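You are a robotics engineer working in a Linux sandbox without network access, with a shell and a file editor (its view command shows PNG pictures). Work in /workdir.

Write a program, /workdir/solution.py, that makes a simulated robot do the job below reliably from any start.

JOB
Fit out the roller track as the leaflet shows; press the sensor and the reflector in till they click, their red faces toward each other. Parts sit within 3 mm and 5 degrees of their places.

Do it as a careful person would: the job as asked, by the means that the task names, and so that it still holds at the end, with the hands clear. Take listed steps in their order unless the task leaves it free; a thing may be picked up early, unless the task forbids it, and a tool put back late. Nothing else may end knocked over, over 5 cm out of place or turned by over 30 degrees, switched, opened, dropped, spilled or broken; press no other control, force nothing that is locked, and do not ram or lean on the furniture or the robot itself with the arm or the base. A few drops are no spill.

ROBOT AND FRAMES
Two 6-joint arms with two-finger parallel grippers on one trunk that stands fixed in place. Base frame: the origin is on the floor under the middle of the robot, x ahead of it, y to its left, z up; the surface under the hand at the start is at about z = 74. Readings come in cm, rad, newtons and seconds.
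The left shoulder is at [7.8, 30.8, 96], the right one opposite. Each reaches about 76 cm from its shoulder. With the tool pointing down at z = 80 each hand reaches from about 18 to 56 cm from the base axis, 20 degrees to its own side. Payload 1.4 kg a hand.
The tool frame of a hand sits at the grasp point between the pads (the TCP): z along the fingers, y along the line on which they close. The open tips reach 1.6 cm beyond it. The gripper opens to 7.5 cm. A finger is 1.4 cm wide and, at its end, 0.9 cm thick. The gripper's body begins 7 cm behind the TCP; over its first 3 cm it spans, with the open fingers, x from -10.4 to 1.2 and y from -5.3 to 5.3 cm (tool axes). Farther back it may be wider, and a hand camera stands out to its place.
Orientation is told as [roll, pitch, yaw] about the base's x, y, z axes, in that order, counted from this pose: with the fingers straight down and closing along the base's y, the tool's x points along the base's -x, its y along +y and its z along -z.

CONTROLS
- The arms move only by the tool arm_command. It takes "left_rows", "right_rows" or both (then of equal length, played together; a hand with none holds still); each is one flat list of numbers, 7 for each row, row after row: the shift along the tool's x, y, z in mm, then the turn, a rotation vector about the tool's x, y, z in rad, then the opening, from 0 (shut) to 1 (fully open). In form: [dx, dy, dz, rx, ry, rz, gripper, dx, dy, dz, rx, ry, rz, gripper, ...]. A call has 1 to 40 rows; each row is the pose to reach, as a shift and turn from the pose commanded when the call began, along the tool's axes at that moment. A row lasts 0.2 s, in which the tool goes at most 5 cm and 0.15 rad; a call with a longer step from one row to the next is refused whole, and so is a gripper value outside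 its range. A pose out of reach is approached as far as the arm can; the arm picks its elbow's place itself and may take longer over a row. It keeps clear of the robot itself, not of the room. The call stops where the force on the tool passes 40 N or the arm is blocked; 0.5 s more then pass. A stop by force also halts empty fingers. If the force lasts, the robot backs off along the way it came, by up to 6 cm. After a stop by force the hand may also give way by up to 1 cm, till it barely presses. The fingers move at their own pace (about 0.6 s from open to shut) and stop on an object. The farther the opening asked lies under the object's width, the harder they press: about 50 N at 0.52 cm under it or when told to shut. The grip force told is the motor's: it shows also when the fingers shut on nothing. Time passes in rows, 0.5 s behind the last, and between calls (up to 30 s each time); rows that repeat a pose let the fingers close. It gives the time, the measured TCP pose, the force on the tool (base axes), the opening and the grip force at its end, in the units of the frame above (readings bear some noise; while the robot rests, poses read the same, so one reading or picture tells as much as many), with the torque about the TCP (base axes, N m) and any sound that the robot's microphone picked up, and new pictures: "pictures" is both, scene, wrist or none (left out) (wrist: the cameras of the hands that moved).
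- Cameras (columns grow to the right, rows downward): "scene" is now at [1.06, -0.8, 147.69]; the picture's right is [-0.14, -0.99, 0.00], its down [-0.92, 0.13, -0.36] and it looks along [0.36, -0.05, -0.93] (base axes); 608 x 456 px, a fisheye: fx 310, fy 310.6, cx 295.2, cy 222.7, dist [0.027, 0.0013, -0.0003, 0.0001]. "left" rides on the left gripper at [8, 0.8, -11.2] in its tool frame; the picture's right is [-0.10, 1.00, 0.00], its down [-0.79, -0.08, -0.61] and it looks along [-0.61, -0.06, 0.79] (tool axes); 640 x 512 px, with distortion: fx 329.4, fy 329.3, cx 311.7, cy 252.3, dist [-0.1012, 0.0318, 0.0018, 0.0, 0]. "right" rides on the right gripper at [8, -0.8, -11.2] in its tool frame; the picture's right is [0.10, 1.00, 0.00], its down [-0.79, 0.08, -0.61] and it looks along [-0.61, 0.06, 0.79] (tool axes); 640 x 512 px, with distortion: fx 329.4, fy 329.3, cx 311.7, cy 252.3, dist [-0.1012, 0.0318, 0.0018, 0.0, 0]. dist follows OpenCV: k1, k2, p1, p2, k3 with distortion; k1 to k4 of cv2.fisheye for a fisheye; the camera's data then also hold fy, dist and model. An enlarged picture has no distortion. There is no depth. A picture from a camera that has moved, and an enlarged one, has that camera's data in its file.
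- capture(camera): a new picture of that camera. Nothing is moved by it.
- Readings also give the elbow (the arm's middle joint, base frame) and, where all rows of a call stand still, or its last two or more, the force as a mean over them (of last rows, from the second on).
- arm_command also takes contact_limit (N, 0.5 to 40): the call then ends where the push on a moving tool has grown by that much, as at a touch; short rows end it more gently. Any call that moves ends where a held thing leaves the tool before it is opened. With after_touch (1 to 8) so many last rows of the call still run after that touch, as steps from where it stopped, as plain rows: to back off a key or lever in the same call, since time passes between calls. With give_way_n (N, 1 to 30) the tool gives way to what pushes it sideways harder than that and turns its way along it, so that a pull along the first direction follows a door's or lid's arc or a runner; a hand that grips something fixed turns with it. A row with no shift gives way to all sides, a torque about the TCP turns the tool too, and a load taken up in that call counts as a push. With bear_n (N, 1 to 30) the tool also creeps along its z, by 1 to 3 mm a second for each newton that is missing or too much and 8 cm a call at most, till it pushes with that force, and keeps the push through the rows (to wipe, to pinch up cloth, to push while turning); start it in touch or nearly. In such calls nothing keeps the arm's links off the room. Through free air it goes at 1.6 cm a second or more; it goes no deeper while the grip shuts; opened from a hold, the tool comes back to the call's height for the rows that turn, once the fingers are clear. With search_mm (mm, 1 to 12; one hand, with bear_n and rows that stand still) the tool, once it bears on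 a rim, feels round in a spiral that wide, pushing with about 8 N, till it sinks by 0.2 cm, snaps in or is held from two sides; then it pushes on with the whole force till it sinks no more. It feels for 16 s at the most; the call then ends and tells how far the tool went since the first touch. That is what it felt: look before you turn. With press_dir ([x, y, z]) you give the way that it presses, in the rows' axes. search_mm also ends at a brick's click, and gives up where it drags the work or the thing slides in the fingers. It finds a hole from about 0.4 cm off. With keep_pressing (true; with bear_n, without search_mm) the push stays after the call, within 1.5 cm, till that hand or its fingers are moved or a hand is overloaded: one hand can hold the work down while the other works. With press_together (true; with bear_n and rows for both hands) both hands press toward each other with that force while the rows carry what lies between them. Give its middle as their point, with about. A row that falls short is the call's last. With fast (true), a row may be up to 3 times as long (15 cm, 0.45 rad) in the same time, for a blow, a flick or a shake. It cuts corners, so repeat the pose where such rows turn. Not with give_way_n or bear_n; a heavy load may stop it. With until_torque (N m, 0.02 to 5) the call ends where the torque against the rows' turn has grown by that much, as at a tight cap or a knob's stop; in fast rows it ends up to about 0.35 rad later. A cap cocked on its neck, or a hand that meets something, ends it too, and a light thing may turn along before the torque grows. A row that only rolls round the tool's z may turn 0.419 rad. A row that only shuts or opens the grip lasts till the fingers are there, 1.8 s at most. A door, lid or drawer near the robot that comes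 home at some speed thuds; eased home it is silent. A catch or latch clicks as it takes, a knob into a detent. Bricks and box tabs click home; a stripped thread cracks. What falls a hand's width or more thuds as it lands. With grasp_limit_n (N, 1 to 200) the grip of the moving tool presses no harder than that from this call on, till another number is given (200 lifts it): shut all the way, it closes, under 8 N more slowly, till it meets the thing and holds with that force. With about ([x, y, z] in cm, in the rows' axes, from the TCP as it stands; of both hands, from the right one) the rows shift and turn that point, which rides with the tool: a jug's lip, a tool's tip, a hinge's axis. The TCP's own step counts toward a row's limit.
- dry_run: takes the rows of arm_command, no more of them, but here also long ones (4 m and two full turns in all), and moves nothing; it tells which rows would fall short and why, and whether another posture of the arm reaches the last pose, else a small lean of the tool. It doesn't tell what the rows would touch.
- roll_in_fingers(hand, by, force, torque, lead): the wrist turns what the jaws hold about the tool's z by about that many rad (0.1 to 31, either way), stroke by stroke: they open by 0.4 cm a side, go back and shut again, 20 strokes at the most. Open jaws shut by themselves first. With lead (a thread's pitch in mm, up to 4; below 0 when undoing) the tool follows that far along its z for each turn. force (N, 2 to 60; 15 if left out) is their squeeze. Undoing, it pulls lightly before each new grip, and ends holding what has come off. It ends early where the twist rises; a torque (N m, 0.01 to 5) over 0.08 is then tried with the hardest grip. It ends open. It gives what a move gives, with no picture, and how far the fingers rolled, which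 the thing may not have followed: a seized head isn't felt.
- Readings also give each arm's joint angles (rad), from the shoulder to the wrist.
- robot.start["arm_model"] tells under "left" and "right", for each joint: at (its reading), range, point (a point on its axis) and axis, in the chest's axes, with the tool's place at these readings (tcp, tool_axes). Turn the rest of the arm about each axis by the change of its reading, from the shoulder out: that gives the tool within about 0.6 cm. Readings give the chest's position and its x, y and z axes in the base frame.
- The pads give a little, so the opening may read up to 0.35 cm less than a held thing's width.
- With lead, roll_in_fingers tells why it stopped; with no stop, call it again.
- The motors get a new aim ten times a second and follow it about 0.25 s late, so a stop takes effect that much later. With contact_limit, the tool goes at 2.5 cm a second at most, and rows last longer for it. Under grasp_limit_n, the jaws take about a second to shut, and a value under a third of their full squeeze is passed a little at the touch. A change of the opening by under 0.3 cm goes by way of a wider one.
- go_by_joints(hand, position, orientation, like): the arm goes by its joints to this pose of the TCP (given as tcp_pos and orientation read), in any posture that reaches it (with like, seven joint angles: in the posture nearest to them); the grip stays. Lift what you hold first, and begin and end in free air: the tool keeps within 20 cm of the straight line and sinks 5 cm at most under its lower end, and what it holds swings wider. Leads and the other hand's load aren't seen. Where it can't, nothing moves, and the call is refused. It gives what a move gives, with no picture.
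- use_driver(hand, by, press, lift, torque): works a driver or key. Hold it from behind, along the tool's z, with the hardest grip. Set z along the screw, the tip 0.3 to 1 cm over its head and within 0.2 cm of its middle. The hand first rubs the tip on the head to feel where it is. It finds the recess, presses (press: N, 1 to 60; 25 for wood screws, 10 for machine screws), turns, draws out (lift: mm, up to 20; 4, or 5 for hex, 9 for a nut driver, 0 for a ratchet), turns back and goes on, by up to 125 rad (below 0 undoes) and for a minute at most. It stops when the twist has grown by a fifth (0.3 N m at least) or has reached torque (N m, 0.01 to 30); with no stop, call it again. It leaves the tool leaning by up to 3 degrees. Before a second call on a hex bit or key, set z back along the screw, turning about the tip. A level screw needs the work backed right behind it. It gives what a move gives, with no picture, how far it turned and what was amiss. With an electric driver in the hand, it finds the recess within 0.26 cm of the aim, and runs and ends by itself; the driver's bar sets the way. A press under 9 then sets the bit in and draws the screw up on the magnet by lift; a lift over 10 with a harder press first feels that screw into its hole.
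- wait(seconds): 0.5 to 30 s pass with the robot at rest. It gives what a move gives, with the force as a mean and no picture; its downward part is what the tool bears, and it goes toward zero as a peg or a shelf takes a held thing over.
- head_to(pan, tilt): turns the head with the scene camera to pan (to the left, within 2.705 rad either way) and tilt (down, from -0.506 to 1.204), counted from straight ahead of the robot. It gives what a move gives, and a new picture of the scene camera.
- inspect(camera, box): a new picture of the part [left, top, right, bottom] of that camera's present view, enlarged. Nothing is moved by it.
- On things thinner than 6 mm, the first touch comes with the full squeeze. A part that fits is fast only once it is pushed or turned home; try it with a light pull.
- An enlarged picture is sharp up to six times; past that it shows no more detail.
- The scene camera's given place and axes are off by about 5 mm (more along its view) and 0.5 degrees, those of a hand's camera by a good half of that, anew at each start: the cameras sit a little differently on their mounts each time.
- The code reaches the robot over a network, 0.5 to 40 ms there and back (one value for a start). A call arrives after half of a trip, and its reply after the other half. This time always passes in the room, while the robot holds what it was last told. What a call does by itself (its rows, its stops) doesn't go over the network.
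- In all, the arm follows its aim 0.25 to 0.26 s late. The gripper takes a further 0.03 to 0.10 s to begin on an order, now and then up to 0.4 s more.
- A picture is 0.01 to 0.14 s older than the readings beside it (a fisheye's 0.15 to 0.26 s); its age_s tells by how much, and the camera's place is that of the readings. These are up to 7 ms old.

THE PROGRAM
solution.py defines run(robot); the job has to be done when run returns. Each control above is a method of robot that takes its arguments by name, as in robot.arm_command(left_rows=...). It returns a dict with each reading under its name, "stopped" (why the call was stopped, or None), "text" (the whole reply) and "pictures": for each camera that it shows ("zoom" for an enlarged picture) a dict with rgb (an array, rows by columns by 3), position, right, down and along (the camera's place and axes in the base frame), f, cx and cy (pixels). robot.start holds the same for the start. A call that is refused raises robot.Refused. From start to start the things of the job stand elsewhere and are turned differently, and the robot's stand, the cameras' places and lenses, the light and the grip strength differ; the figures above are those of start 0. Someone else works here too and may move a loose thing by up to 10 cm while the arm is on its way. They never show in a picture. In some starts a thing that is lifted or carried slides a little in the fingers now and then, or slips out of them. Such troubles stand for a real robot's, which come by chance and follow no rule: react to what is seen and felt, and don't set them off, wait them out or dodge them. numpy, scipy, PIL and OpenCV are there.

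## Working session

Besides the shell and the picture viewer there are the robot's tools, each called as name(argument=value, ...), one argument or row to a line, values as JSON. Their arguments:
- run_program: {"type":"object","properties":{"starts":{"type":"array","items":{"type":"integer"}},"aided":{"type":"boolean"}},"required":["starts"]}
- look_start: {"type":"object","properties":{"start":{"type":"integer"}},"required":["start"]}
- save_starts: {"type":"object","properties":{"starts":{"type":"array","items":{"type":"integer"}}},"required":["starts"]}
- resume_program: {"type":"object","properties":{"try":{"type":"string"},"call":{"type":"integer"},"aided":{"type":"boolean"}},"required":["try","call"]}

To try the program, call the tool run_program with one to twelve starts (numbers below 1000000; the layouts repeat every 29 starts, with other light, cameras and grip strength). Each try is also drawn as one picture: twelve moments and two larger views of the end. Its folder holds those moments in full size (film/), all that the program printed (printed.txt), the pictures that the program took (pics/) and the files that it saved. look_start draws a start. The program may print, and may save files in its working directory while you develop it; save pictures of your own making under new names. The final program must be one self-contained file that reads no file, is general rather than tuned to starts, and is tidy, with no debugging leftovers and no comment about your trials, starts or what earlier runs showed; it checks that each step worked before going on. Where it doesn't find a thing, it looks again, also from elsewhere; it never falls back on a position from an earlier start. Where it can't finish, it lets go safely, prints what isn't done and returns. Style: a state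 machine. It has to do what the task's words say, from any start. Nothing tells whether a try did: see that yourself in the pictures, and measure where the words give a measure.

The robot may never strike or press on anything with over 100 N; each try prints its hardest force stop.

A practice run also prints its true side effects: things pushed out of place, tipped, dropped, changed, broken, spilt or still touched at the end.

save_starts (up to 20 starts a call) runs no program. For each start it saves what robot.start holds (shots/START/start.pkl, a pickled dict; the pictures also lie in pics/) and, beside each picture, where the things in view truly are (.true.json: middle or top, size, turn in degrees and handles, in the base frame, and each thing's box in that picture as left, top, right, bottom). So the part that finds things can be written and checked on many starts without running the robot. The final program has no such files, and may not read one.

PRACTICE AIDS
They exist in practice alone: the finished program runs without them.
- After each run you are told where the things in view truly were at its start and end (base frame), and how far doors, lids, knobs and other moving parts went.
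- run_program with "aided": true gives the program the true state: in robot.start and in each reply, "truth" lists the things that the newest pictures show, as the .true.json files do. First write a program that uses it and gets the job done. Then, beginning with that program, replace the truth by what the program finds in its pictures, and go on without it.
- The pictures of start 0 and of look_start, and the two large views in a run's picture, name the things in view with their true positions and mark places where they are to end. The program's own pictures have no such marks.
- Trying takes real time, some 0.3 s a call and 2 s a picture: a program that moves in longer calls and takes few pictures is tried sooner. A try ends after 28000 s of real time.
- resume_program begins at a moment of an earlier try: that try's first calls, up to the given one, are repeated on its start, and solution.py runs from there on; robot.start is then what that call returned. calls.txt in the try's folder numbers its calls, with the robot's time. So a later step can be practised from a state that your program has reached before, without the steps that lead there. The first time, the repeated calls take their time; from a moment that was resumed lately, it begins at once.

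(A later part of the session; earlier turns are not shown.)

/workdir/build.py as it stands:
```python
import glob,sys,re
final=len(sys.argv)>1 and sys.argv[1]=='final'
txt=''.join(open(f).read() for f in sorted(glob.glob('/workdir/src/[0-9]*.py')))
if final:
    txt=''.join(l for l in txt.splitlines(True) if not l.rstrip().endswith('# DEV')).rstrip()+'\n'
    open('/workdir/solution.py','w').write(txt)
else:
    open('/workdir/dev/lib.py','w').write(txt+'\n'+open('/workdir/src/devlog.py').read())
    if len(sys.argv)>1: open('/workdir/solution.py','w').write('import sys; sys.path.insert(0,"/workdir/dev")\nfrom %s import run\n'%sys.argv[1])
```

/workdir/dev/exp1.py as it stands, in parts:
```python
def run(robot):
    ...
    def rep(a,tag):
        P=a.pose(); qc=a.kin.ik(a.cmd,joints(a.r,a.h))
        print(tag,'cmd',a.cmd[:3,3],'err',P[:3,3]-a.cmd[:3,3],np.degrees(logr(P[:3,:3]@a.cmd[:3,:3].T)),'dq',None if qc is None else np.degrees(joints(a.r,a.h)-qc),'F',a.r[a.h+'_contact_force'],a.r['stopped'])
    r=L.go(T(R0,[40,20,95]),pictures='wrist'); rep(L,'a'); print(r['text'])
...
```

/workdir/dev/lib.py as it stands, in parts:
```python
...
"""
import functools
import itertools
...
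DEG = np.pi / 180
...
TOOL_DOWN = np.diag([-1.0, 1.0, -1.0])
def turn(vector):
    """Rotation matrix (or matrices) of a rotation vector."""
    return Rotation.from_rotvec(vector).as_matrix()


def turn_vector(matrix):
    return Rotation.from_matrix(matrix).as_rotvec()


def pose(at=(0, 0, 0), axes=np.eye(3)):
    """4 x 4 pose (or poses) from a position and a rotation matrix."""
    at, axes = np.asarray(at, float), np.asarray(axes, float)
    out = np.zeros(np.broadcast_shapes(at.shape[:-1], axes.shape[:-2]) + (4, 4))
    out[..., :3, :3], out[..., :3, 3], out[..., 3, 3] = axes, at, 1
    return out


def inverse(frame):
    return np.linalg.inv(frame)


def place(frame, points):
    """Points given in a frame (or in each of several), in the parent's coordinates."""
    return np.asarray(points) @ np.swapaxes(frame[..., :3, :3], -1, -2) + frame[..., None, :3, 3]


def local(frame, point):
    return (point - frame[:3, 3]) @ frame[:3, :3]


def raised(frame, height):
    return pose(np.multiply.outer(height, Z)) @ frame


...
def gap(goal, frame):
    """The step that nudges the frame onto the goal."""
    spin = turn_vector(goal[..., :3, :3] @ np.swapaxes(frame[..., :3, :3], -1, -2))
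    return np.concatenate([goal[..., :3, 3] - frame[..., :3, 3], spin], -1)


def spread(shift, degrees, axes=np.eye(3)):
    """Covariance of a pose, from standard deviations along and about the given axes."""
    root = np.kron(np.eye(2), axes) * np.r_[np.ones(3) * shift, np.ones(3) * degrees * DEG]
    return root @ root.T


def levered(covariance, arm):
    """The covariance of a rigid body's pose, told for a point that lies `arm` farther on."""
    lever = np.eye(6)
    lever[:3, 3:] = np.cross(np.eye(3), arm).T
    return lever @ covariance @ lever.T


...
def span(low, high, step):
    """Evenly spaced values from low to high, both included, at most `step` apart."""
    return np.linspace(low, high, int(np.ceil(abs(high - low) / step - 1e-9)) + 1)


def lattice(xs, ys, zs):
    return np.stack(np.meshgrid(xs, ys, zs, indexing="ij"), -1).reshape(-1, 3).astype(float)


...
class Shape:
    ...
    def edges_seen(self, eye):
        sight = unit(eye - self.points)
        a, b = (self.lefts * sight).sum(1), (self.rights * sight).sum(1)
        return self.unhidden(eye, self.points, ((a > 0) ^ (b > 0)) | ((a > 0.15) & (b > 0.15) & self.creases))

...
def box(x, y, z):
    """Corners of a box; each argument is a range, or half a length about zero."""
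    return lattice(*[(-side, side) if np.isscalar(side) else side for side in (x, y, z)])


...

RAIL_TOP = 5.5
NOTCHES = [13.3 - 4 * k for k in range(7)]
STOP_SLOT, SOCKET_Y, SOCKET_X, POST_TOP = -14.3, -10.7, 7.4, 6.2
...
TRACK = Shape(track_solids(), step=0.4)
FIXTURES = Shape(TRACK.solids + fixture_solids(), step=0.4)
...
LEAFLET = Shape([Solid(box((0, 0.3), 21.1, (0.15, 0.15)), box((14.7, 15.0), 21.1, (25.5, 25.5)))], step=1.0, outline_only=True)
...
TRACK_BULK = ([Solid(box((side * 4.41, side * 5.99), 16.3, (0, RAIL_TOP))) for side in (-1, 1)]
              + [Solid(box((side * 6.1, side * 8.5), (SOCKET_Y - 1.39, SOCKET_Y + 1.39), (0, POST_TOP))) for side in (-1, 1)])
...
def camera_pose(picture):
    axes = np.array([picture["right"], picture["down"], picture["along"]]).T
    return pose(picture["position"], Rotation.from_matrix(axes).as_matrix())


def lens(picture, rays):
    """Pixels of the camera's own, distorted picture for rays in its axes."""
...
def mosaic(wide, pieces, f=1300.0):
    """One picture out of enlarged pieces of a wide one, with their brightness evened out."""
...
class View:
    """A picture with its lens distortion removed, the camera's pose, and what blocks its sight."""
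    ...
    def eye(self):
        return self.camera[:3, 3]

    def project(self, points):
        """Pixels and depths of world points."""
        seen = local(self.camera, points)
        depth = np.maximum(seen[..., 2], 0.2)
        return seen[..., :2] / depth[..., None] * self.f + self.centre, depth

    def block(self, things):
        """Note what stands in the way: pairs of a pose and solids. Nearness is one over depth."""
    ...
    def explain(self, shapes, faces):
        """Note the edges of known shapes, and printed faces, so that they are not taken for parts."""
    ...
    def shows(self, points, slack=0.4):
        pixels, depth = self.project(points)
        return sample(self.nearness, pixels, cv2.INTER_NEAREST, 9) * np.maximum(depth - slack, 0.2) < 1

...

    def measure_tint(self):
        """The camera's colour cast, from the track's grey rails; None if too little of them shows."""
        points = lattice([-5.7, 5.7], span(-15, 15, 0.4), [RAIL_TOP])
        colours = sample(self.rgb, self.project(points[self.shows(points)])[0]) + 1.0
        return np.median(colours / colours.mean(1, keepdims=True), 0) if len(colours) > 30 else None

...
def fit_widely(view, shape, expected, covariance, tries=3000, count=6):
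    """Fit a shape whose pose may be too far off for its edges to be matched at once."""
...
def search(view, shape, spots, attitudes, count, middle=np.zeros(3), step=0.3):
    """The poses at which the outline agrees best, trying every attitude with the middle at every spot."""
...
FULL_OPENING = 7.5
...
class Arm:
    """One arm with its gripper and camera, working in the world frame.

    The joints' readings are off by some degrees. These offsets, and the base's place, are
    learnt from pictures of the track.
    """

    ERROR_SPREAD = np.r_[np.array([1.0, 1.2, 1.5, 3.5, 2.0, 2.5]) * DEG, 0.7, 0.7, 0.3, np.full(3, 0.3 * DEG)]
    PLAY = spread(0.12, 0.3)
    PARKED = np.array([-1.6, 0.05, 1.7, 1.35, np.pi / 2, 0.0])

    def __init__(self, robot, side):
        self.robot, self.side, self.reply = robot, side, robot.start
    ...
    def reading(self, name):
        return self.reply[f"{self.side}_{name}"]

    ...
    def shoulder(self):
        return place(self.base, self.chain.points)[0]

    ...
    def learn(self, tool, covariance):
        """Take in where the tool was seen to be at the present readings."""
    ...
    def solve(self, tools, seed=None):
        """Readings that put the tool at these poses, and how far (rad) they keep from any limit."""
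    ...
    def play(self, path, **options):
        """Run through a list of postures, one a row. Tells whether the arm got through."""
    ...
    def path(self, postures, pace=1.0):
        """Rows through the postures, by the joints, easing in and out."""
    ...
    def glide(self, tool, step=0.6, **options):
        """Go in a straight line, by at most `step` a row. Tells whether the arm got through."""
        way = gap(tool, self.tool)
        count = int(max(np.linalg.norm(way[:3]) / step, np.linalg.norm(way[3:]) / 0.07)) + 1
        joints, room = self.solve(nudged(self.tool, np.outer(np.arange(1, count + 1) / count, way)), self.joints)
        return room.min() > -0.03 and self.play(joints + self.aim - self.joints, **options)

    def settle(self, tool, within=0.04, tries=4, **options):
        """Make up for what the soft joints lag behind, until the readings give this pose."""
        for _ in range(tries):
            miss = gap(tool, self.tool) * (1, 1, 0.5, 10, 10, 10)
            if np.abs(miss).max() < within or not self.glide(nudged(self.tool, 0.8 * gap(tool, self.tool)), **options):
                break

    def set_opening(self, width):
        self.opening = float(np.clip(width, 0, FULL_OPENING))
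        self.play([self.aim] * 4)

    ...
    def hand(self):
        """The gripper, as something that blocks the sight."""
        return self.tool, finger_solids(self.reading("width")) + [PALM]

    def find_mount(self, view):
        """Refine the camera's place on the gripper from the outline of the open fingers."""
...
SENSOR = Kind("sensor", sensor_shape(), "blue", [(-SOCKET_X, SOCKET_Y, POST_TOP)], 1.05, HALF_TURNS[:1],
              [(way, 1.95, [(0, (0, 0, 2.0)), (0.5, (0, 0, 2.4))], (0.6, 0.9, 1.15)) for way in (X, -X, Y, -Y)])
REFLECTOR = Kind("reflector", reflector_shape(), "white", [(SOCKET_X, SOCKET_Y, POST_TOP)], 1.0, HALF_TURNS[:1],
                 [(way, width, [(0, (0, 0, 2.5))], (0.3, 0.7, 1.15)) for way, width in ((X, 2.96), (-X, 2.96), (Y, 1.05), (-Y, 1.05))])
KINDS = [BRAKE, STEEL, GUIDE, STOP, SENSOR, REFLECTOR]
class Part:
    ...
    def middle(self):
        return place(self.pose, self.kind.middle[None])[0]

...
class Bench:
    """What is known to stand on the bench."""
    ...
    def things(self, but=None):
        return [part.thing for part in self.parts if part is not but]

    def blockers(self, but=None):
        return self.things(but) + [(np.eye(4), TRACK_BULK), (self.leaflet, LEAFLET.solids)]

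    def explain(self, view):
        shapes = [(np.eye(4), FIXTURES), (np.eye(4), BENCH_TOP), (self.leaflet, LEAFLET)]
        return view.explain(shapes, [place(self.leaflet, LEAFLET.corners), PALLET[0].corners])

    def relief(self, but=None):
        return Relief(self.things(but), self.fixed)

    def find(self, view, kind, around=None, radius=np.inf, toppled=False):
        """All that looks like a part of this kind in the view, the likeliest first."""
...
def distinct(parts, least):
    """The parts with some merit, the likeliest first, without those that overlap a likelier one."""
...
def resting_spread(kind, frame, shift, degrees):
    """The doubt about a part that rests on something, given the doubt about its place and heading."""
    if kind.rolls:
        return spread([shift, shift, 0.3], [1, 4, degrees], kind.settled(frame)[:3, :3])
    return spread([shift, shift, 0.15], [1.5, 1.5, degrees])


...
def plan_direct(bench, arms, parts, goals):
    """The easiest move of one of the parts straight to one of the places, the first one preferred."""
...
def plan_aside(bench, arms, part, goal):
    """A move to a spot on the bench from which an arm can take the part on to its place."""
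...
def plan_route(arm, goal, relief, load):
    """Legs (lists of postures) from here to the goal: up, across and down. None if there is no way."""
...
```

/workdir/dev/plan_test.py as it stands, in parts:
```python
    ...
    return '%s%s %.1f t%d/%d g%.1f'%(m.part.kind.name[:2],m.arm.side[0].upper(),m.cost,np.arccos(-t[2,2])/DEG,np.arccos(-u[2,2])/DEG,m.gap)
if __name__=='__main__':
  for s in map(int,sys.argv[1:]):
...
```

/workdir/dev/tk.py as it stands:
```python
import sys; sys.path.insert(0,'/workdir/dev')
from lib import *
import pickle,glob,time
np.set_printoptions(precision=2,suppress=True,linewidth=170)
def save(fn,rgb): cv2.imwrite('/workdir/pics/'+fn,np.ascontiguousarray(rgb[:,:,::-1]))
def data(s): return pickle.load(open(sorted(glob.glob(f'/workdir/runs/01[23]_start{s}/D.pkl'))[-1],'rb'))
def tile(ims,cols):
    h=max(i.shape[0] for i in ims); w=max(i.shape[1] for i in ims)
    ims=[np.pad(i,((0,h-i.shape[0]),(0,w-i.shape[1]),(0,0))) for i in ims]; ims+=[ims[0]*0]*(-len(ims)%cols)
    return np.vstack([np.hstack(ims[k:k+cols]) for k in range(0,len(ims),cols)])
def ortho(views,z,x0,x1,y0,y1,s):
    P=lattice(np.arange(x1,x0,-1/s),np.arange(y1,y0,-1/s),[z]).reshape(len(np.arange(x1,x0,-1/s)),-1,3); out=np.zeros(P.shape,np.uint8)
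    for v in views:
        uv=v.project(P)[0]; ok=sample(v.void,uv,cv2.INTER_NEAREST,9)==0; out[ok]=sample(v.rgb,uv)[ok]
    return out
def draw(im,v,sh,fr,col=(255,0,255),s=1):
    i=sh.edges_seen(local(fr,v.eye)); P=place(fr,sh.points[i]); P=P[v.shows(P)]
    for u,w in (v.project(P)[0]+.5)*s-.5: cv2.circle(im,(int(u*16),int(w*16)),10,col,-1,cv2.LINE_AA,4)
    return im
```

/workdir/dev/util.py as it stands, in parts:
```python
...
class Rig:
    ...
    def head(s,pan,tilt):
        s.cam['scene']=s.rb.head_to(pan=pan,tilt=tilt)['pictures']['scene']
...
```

View /workdir/start0/pics/000_scene.png

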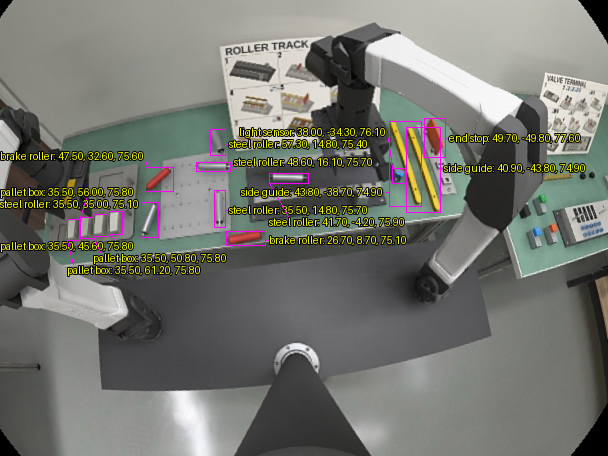

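```bash
cd /workdir; cat > src/45_head.py <<'EOF'

class Head:
    """The scene camera."""

    def __init__(self, robot):
        self.robot, self.base, self.wide = robot, np.eye(4), None

    @property
    def camera(self):
        return self.base @ camera_pose(self.wide)

    def point(self, pan, tilt):
        self.wide = self.robot.head_to(pan=pan, tilt=tilt)["pictures"]["scene"]
        return View(self.wide, self.camera)

    def enlarge(self, corners):
        """An enlarged picture of the space between these corners."""
        pixels = lens(self.wide, local(self.camera, corners))
        window = np.clip([pixels.min(0), pixels.max(0)], 0, np.array(self.wide["rgb"].shape[1::-1]) - 1)
        return self.robot.inspect(camera="scene", box=window.astype(int).ravel().tolist())["pictures"]["zoom"]

    def find_track(self, view):
        """The track's pose in the base frame, or None. The head then works in the world frame."""
        spots, headings = lattice(span(25, 62, 0.6), span(-28, 28, 0.6), [BENCH_HEIGHT]), span(-15, 15, 3) * DEG
        doubt = spread([1, 1, 0.8], [0.5, 0.5, 2])
        starts = search(view, TRACK, spots, turn(np.outer(headings, Z)), 3, step=0.6)
        rough = max((fit(view, TRACK, start, doubt) for start in starts), key=lambda found: found.merit).pose
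        view = View(self.enlarge(place(rough, box(12, 22, (0, 7)))), self.camera)
        found = fit_widely(view, TRACK, rough, spread([0.4, 0.4, 0.6], [0.5, 0.5, 1]))
        LOG.fit("track", view, TRACK, found)  # DEV
        if found.edges < 0.45:
            return None
        self.base = inverse(found.pose)
        return pose((*found.pose[:2, 3], BENCH_HEIGHT), turn(Z * turn_vector(found.pose[:3, :3])))

    def find_leaflet(self):
        """The pose of the leaflet that stands behind the track, or None."""
        view = View(self.enlarge(box((10, 32), 24, (0, 27))), self.camera).block([(np.eye(4), TRACK_BULK)])
        spots, headings = lattice(span(9, 22, 0.4), span(-8, 8, 0.4), [0]), span(-8, 8, 1) * DEG
        starts = search(view, LEAFLET, spots, turn(np.outer(headings, Z)), 4, step=0.8)
        doubt = spread([1, 1, 0.05], [0.1, 0.1, 2])
        found = max((fit(view, LEAFLET, start, doubt, (12, 8, 5, 3, 2)) for start in starts), key=lambda found: found.merit)
        LOG.fit("leaflet", view, LEAFLET, found)  # DEV
        return found.pose if found.edges > 0.3 else None

    def overview(self):
        """A sharp view of the whole bench, put together from enlarged pieces."""
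        pieces = [self.enlarge(box(12, 14, (0, 2)) + middle) for middle in lattice([-6, 14], [-35, -11, 13, 37], [0])]
        view = View(mosaic(self.wide, pieces), self.camera)
        found = fit_widely(view, FIXTURES, np.eye(4), spread(0.3, 0.4), count=3)
        if found.edges > 0.3:
            self.base = inverse(found.pose) @ self.base
        view.camera = self.camera
        view.tint = view.measure_tint(view.tint)
        return view

EOF
python - <<'EOF'
import re
p='/workdir/src/30_vision.py'; s=open(p).read()
s=s.replace('''    def measure_tint(self):
        """The camera's colour cast, from the track's grey rails; None if too little of them shows."""''','''    def measure_tint(self, otherwise):
        """The camera's colour cast, from the track's grey rails, if enough of them shows."""''')
s=s.replace("return np.median(colours / colours.mean(1, keepdims=True), 0) if len(colours) > 30 else None","return np.float32(np.median(colours / colours.mean(1, keepdims=True), 0) if len(colours) > 30 else otherwise)")
open(p,'w').write(s)
p='/workdir/src/20_shapes.py'; s=open(p).read()
s=s.replace("RAIL_TOP = 5.5\n","BENCH_HEIGHT = 74.0\nRAIL_TOP = 5.5\n")
open(p,'w').write(s)
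EOF
cat > src/70_job.py <<'EOF'

# ----------------------------------------------------------------------------------- the job

HEAD_POSES = [(0.0, 1.0), (0.15, 0.9), (-0.15, 1.1)]
SURE = 0.26


class GiveUp(Exception):
    pass


class Job:
    """The state machine. Every state is a method that returns the next state."""

    def __init__(self, robot):
        self.robot, self.head = robot, Head(robot)
        self.arms = [Arm(robot, side) for side in ("left", "right")]
        self.bench = self.move = self.held = None
        self.setbacks = collections.Counter()

    # ---- helpers

    def setback(self, what, most):
        """Count a thing that went wrong, and give up if it keeps happening."""
        self.setbacks[what] += 1
        print(f"Trying again: {what}.")
        if self.setbacks[what] > most:
            raise GiveUp(what)

    def route(self, arm, joints):
        """Move an arm through free air to a posture. Tells whether it got there."""
        carried = self.move.part if self.held is not None and arm is self.move.arm else None
        load = place(self.held, carried.kind.cloud[::3]) if carried else np.zeros((0, 3))
        legs = plan_route(arm, joints, self.bench.relief(but=carried), load)
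        return legs is not None and all(arm.play(arm.path(leg, 0.7 if carried else 1.0)) for leg in legs)

    def park(self, arm):
        if np.abs(arm.joints - arm.PARKED).max() > 0.2 and not self.route(arm, arm.PARKED):
            raise GiveUp(f"the {arm.side} arm cannot get out of the way")

    def travel(self, arm, tool):
        """Bring a hand to a pose, with the other arm out of the way. Tells whether it got there."""
        for other in self.arms:
            if other is not arm:
                self.park(other)
        arm.trim = np.eye(4)
        joints, room = arm.solve(tool)
        return room > 0 and self.route(arm, joints)

    def look(self, arm):
        """A view from the hand. The arm learns its place from the fixtures that show in it."""
        view, carried = arm.look(), self.move.part if self.held is not None else None
        if not arm.sightings:
            arm.find_mount(view)
        load = [(arm.tool @ self.held, carried.kind.shape.solids)] if carried else []
        view.block([arm.hand()] + load + self.bench.things(but=carried))
        doubt = levered(4 * arm.doubt(), -arm.tool[:3, 3])
        found = fit_widely(view, FIXTURES, np.eye(4), doubt, *((3000, 6) if len(arm.sightings) < 4 else (600, 2)))
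        LOG.fit("locate", view, FIXTURES, found)  # DEV
        view.anchored = found.edges > 0.42
        if view.anchored:
            tool = inverse(found.pose) @ arm.tool
            arm.learn(tool, levered(found.covariance, tool[:3, 3]))
            view.camera = arm.tool @ arm.mount
        return view

    def measure(self, arm, view, part, shift=0.4, degrees=4):
        """Fit a part where it is believed to lie."""
        view.block([arm.hand()] + self.bench.blockers(but=part))
        doubt = resting_spread(part.kind, part.pose, shift, degrees)
        if not view.anchored:
            doubt = doubt + levered(arm.doubt(), part.pose[:3, 3] - arm.tool[:3, 3])
        found = fit_widely(view, part.kind.shape, part.pose, doubt, count=4)
        LOG.fit("part " + part.kind.name, view, part.kind.shape, found)  # DEV
        return found

    def measure_held(self):
        """See how the part sits in the hand, and the hand over the track. Tells whether both showed."""
        arm, part = self.move.arm, self.move.part
        view = self.look(arm).block([arm.hand()])
        expected = arm.tool @ self.held
        doubt = spread([0.35, 0.06, 0.25], [1, 4, 1], arm.tool[:3, :3])
        found = fit_widely(view, part.kind.shape, expected, levered(doubt, expected[:3, 3] - arm.tool[:3, 3]), count=4)
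        LOG.fit("held " + part.kind.name, view, part.kind.shape, found)  # DEV
        if found.merit < SURE:
            return False
        self.held = inverse(arm.tool) @ found.pose
        return view.anchored or self.move.goal is None

    def tool_for(self, frame):
        """The tool's pose that brings the held part to a pose."""
        if self.move.part.kind.rolls:
            here = self.move.arm.tool @ self.held
            frame = pose(frame[:3, 3], Rotation.align_vectors([frame[:3, 0]], [here[:3, 0]])[0].as_matrix() @ here[:3, :3])
        return frame @ inverse(self.held)

    def holding(self):
        return abs(self.move.arm.reading("width") + 0.15 - self.move.width) < 0.45

    def open_places(self, kind):
        taken = [part.goal for part in self.bench.parts]
        return [goal for goal in kind.places if not any(goal is other for other in taken)]

    def loose(self, kind=None):
        return [part for part in self.bench.parts if part.goal is None and kind in (None, part.kind)]

    # ---- states

    def find_track(self):
        for arm in self.arms:
            arm.play(arm.path([arm.aim, arm.PARKED]))
        for pan, tilt in HEAD_POSES:
            self.head.base = np.eye(4)
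            track = self.head.find_track(self.head.point(pan, tilt))
            leaflet = None if track is None else self.head.find_leaflet()
            if leaflet is not None:
                self.bench = Bench(leaflet)
                for arm in self.arms:
                    arm.base = inverse(track)
                return self.survey
        raise GiveUp("the track and its leaflet were not found")

    def survey(self):
        for arm in self.arms:
            self.park(arm)
        self.head.point(*HEAD_POSES[0])
        self.bench.parts = [part for part in self.bench.parts if part.goal is not None]
        view = self.bench.explain(self.head.overview().block(self.bench.blockers()))
        found = distinct([part for kind in KINDS if self.open_places(kind) for part in self.bench.find(view, kind)], 0.15)
        for kind in KINDS:
            self.bench.parts += [part for part in found if part.kind is kind][:len(self.open_places(kind))]
        LOG.parts("survey", view, self.bench.parts)  # DEV
        return self.calibrate

    def calibrate(self):
        for arm in self.arms:
            toward = np.clip(arm.shoulder[1], -20, 20) / 20
            for x, y, z, yaw, pitch in ((-2, 12, 18, 0, 8), (-1, -6, 15, 45, 20), (0, 22, 15, -50, 0), (-3, 4, 14, -70, 12)):
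                if len(arm.sightings) < 4:
                    at = np.array([x, y * toward, z])
                    heading = np.arctan2(*(at - arm.shoulder)[1::-1])
                    axes = turn(Z * heading) @ turn(-Y * pitch * DEG) @ turn(Z * yaw * toward * DEG) @ TOOL_DOWN
                    if self.travel(arm, pose(at, axes)):
                        view = self.look(arm)
                        arm.tint = view.measure_tint(arm.tint) if view.anchored and not yaw else arm.tint
            if len(arm.sightings) < 2:
                raise GiveUp(f"the {arm.side} hand's camera does not find the track")
        return self.choose

    def choose(self):
        kind = next((kind for kind in KINDS if self.open_places(kind)), None)
        if kind is None:
            return self.finish
        goals, parts = self.open_places(kind), self.loose(kind)
        if not parts:
            self.setback(f"a {kind.name} is missing", 2)
            return self.survey
        inside = [part for part in self.loose() if abs(part.middle[0]) < 5 and abs(part.middle[1]) < 19]
        if inside and not (len(inside) == 1 and inside[0].kind is kind):
            part = min(inside, key=lambda part: part.kind is kind)
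            self.move = plan_aside(self.bench, self.arms, part, part.kind.places[0])
        else:
            self.move = plan_direct(self.bench, self.arms, inside or parts, goals) or plan_aside(self.bench, self.arms, (inside or parts)[0], goals[0])
        if self.move is None:
            raise GiveUp(f"no {kind.name} can be gripped")
        LOG.move(self.move)  # DEV
        return self.approach

    def approach(self):
        move, arm, part = self.move, self.move.arm, self.move.part
        arm.opening = FULL_OPENING
        if not any(self.travel(arm, raised(move.source @ move.grip, height)) for height in (7, 5, 3.5)):
            raise GiveUp(f"no way to the {part.kind.name}")
        for height in (None, 3.0):
            if height:
                arm.opening = move.width + 2 * move.gap
                arm.glide(raised(move.source @ move.grip, height), 1.0)
                arm.settle(raised(move.source @ move.grip, height), 0.1)
            found = self.measure(arm, self.look(arm), part)
            if found.merit < SURE:
                self.setback(f"the {part.kind.name} is not where it was seen", 6)
                return self.survey
            settled = part.kind.settled(found.pose)
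            move.source, part.pose = settled @ inverse(part.pose) @ move.source, settled
        return self.grasp

    def grasp(self):
        move, arm, part = self.move, self.move.arm, self.move.part
        tool = move.source @ move.grip
        arm.glide(raised(tool, 2.6))
        arm.settle(raised(tool, 2.6), 0.06)
        if arm.glide(raised(tool, 0.1), 0.3, contact_limit=15):
            arm.settle(tool, 0.06, 2, contact_limit=15)
        LOG.note("at grip", gap(tool, arm.tool))  # DEV
        arm.set_opening(0)
        if self.holding():
            self.held = inverse(move.grip)
            arm.glide(raised(arm.tool, 3.0), 0.5)
            return self.carry
        arm.set_opening(move.width + 2 * move.gap)
        arm.glide(raised(arm.tool, 4.0))
        self.setback(f"the grip on the {part.kind.name} missed", 6)
        return self.survey

    def carry(self):
        move, arm = self.move, self.move.arm
        entry = move.part.kind.entry if move.goal is not None else 0.5
        arrived = self.travel(arm, raised(move.target @ inverse(self.held), entry + 2.0))
        if not self.holding():
            return self.recover
        if not arrived:
            raise GiveUp(f"no way to carry the {move.part.kind.name}")
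        return self.align

    def align(self):
        move, arm = self.move, self.move.arm
        entry = move.part.kind.entry if move.goal is not None else 0.5
        for _ in range(6):
            if not self.measure_held():
                if not self.holding():
                    return self.recover
                continue
            over = self.tool_for(raised(move.target, entry + 0.35))
            miss = gap(over @ self.held, arm.tool @ self.held)
            LOG.note("align", miss)  # DEV
            if np.abs(miss * (1, 1, 0.25, 4, 4, 8)).max() < 0.05:
                break
            arm.glide(over, 0.4)
            arm.settle(over, 0.03)
        return self.insert

    def insert(self):
        move, arm, kind = self.move, self.move.arm, self.move.part.kind
        tool = self.tool_for(move.target)
        arm.glide(raised(tool, -0.4), 0.12, contact_limit=8)
        LOG.note("inserted", gap(tool, arm.tool))  # DEV
        if move.goal is not None:
            if gap(tool, arm.tool)[2] < -0.6:
                arm.play([arm.aim] * 3, bear_n=10, search_mm=3, press_dir=(-Z @ arm.tool[:3, :3]).tolist())
                LOG.note("searched", gap(tool, arm.tool))  # DEV
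            if kind in (SENSOR, REFLECTOR):
                arm.play([arm.aim] * 10, bear_n=25, press_dir=(-Z @ arm.tool[:3, :3]).tolist())
                LOG.note("pressed", gap(tool, arm.tool))  # DEV
            self.measure_held()
            LOG.note("seated", gap(move.target, arm.tool @ self.held))  # DEV
        return self.release

    def release(self):
        move, arm, part = self.move, self.move.arm, self.move.part
        part.pose, self.held = part.kind.settled(move.target), None
        arm.set_opening(move.width + 0.7)
        arm.glide(raised(arm.tool, 3.0), 0.5)
        arm.opening = FULL_OPENING
        arm.glide(raised(arm.tool, 2.5), 0.8)
        return self.check

    def check(self):
        move, arm, part = self.move, self.move.arm, self.move.part
        found = self.measure(arm, self.look(arm), part)
        part.pose, part.goal = part.kind.settled(found.pose), move.goal
        LOG.note("placed", gap(part.kind.settled(move.target), part.pose))  # DEV
        return self.choose

    def recover(self):
        self.bench.parts.remove(self.move.part)
        self.held = None
        self.setback(f"the {self.move.part.kind.name} slipped out", 4)
        return self.survey

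    def finish(self):
        for arm in self.arms:
            self.park(arm)
        print("Done.")


def run(robot):
    job = Job(robot)
    state = job.find_track
    try:
        while state:
            LOG.state(job, state)  # DEV
            state = state()
    except GiveUp as reason:
        print(f"Gave up: {reason}.")
EOF
sed -i 's/^import functools$/import collections\nimport functools/' src/10_geometry.py
cat > src/devlog.py <<'EOF'
import pickle as _pk, time as _tm, os as _os, io as _io
class _Robot:
    def __init__(s,r): s._r=r; s.start=r.start; s.Refused=r.Refused
    def __getattr__(s,n):
        f=getattr(s._r,n)
        def g(**k):
            out=f(**k); LOG.calls+=1; LOG.t=out.get('t',LOG.t)
            if out.get('truth'): LOG.truth=out['truth']
            if n=='capture': LOG.pic=list(out['pictures'].values())[0]
            return out
        return g
def _pid(o):
    if isinstance(o,Kind): return ('kind',KINDS.index(o))
    if isinstance(o,_Robot): return ('robot',)
    if isinstance(o,Relief): return ('none',)
    if isinstance(o,np.ndarray):
        if o.shape==(4,4):
            for i,k in enumerate(KINDS):
                for j,g in enumerate(k.places):
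                    if g is o: return ('place',i,j)
        if o.size>100000 and o.dtype!=np.uint8: return ('none',)
def dump(obj,fn):
    p=_pk.Pickler(open(fn,'wb')); p.persistent_id=_pid; p.dump(obj)
def load(fn,robot=None):
    u=_pk.Unpickler(open(fn,'rb')); u.persistent_load=lambda i: KINDS[i[1]] if i[0]=='kind' else robot if i[0]=='robot' else KINDS[i[1]].places[i[2]] if i[0]=='place' else None
    return u.load()
def load_job(fn,robot=None):
    job,name=load(fn,robot)
    if job.bench: job.bench.fixed=Bench(job.bench.leaflet).fixed
    return job,name
def _f(v,n=2): return '['+' '.join('%.*f'%(n,x) for x in np.ravel(v))+']'
class _Log:
    on=False; calls=0; t=0; truth=None; n=0; pic=None; job=None
    def begin(s,robot):
        s.on=True; s.f=open('log.txt','w'); s.t0=_tm.time(); _os.makedirs('dbg',exist_ok=True); s.calls=0; s.n=0; return _Robot(robot)
    def w(s,x):
        if s.on: s.f.write(x+'\n'); s.f.flush()
        elif getattr(s,'echo',0): print(x)
    def state(s,job,st):
        s.job=job; s.w('== %s call %d t %.0f real %.0f'%(st.__name__,s.calls,s.t,_tm.time()-s.t0))
        dump((job,st.__name__),'dbg/s%04d_%s.pkl'%(s.calls,st.__name__))
    def call(s,arm,piece,o):
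        r=arm.reply; x=[l for l in r['text'].split('\n') if not any(l.startswith(k) for k in('t:','left_','right_','chest','head ','truth','pictures'))]
        s.w('  c%d %s n%d %s at%s w%.2f F%s %s'%(s.calls,arm.side[0],len(piece),{k:v for k,v in o.items() if k!='press_dir'} or '',_f(arm.tool[:3,3]),arm.reading('width'),_f(arm.reading('contact_force'),0),' / '.join(x)[:300]))
    def note(s,name,v):
        v=np.array(v,float)
        s.w('  # %s %s'%(name,_f(v[:3])+_f(v[3:]/DEG,1) if v.shape==(6,) else _f(v)))
    def text(s,*a): s.w('  # '+' '.join(map(str,a)))
    def move(s,m):
        t=m.source@m.grip; u=m.target@m.grip
        s.w('  MOVE %s %s from %s to %s%s cost %.1f tilt %d/%d gap %.2f'%(m.part.kind.name,m.arm.side,_f(m.part.middle,1),_f(m.target[:3,3],1),' ASIDE'*(m.goal is None),m.cost,np.arccos(min(1,-t[2,2]))/DEG,np.arccos(min(1,-u[2,2]))/DEG,m.gap))
    def fit(s,name,v,sh,f):
        s.n+=1; s.w('  f%03d %s e%.2f p%.2f s%.2f at%s%s sd%s'%(s.n,name,f.edges,f.paint,f.share,_f(f.pose[:3,3]),_f(turn_vector(f.pose[:3,:3])/DEG,1),_f(np.sqrt(np.diag(f.covariance))[:3],3)))
        if s.on:
            i=sh.edges_seen(local(f.pose,v.eye)); P=place(f.pose,sh.points[i]); P=P[v.shows(P)]
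            _pk.dump(dict(name=name,jpg=cv2.imencode('.png',v.rgb)[1] if v.rgb.shape[1]<800 else cv2.imencode('.jpg',v.rgb)[1],uv=v.project(P)[0],camera=v.camera,f=v.f,centre=v.centre,tint=v.tint,pose=f.pose,
                near=cv2.imencode('.png',np.clip(v.nearness*1000,0,65535).astype(np.uint16))[1],truth=s.truth),open('dbg/f%03d.pkl'%s.n,'wb'))
    def parts(s,name,v,parts):
        s.n+=1; s.w('  f%03d %s '%(s.n,name)+'; '.join('%s %s m%.2f'%(p.kind.name[:3],_f(p.middle,1),p.merit) for p in parts if p.goal is None))
        if s.on:
            uv=[np.zeros((0,2))]+[v.project(place(p.pose,p.kind.shape.points[p.kind.shape.edges_seen(local(p.pose,v.eye))]))[0] for p in parts]
            _pk.dump(dict(name=name,jpg=cv2.imencode('.jpg',v.rgb,[1,97])[1],uv=np.vstack(uv),camera=v.camera,f=v.f,centre=v.centre,tint=v.tint,pose=None,near=cv2.imencode('.png',np.clip(v.nearness*1000,0,65535).astype(np.uint16))[1],truth=s.truth),open('dbg/f%03d.pkl'%s.n,'wb'))
LOG=_Log()
EOF
cat > dev/go.py <<'EOF'
import lib,traceback
def run(robot):
    try: lib.run(lib.LOG.begin(robot))
    except Exception: lib.LOG.w(traceback.format_exc()); print(traceback.format_exc()[-600:])
EOF
cat > dev/show.py <<'EOF'
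# show.py RUN n n n ... [-c] crop to the fitted shape; [-r] raw without dots -> pics/show.png
from tk import *
def rec(run,n): return pickle.load(open(glob.glob(f'/workdir/runs/{run}*')[0]+'/dbg/f%03d.pkl'%int(n),'rb'))
def view(d):
    v=View(dict(rgb=cv2.imdecode(d['jpg'],1),f=d['f'],cx=d['centre'][0],cy=d['centre'][1]),d['camera'],d['tint']); v.nearness=cv2.imdecode(d['near'],-1).astype(np.float32)/1000; v.void=9.*(v.nearness>8).astype(np.float32); return v
if __name__=='__main__':
    a=[x for x in sys.argv[1:] if x[0]!='-']; ims=[]; S=next((int(x[2:]) for x in sys.argv if x.startswith('-s')),480)
    for n in a[1:]:
        run=a[0]
        if ':' in n: run,n=n.split(':')
        d=rec(run,n); im=cv2.imdecode(d['jpg'],1); uv=d['uv']; lo=np.zeros(2,int)
        if '-c' in sys.argv and len(uv):
            lo=np.maximum(uv.min(0)-35,0).astype(int); hi=(uv.max(0)+35).astype(int); im=im[lo[1]:hi[1],lo[0]:hi[0]]
        k=S/max(im.shape[:2]); im=cv2.resize(im,None,fx=k,fy=k,interpolation=cv2.INTER_AREA if k<1 else cv2.INTER_CUBIC)
        if '-r' not in sys.argv:
            for u,w in (uv-lo+.5)*k-.5: cv2.circle(im,(int(u*16),int(w*16)),9,(255,0,255),-1,cv2.LINE_AA,4)
        cv2.putText(im,'%s %s'%(n,d['name']),(3,12),0,.45,(255,255,0)); ims.append(im)
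    save('show.png',tile(ims,min(len(ims),max(1,1500//S))))
EOF
python build.py go && python -c "
import sys; sys.path.insert(0,'dev'); import lib"
```

```text
(no output)
```

run_program(
  starts=[1],
)

```text
start 1: the program ran to its end; ended at 718 s after 433 calls; force stops 0; side effects: rt reflector on the floor; picture: runs/014_start1/film.png
truly, at the start (base frame, cm): steel roller middle [45.3, 7.3, 75.9], turned -160.0 degrees; steel roller middle [60.6, 34.5, 75.5], turned -110.0 degrees; brake roller middle [40.1, 55.9, 75.1], turned 97.0 degrees; steel roller middle [47.1, 34.2, 75.7], turned -28.0 degrees; steel roller middle [69.6, 45.1, 75.1], turned 122.0 degrees; brake roller middle [32.2, 12.3, 75.1], turned -7.0 degrees; steel roller middle [55.0, 42.1, 75.7], turned 89.0 degrees; side guide middle [45.8, -16.5, 74.9], turned 0.0 degrees; side guide middle [51.4, -21.6, 74.9], turned 0.0 degrees; end stop middle [54.7, -29.8, 77.6], turned -90.0 degrees; light sensor middle [50.6, -12.1, 76.1], turned -94.0 degrees; reflector middle [43.7, -6.1, 77.2], turned 30.0 degrees; blanking block middle [28.5, -55.0, 75.7], turned -90.0 degrees; solenoid valve middle [18.5, -55.0, 76.3], turned -90.0 degrees; solenoid valve middle [38.5, -59.0, 76.3], turned -90.0 degrees; solenoid valve middle [28.5, -63.0, 76.3], turned -90.0 degrees
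truly, at the end (base frame, cm): steel roller middle [44.7, 10.0, 78.5], turned -90.0 degrees; steel roller middle [45.0, 5.9, 79.1], turned -90.0 degrees; brake roller middle [44.7, 2.0, 78.5], turned 90.0 degrees; steel roller middle [45.0, 18.0, 79.1], turned -90.0 degrees; steel roller middle [-10.6, 18.6, 5.7], turned -73.0 degrees; brake roller middle [44.8, 14.1, 78.5], turned -90.0 degrees; steel roller middle [44.8, 22.1, 78.5], turned -90.0 degrees; side guide middle [45.8, -16.5, 74.9], turned 0.0 degrees; side guide middle [51.4, -21.6, 74.9], turned 0.0 degrees; end stop middle [54.7, -29.8, 77.6], turned -90.0 degrees; light sensor middle [50.6, -12.1, 76.1], turned -94.0 degrees; solenoid valve middle [18.5, -55.0, 76.3], turned -90.0 degrees; solenoid valve middle [18.5, -63.0, 76.3], turned -90.0 degrees; blanking block middle [28.5, -55.0, 75.7], turned -90.0 degrees; solenoid valve middle [28.5, -63.0, 76.3], turned -90.0 degrees; solenoid valve middle [38.5, -59.0, 76.3], turned -90.0 degrees
Trying again: the steel roller slipped out.
Trying again: the steel roller slipped out.
Gave up: no steel roller can be gripped.
```

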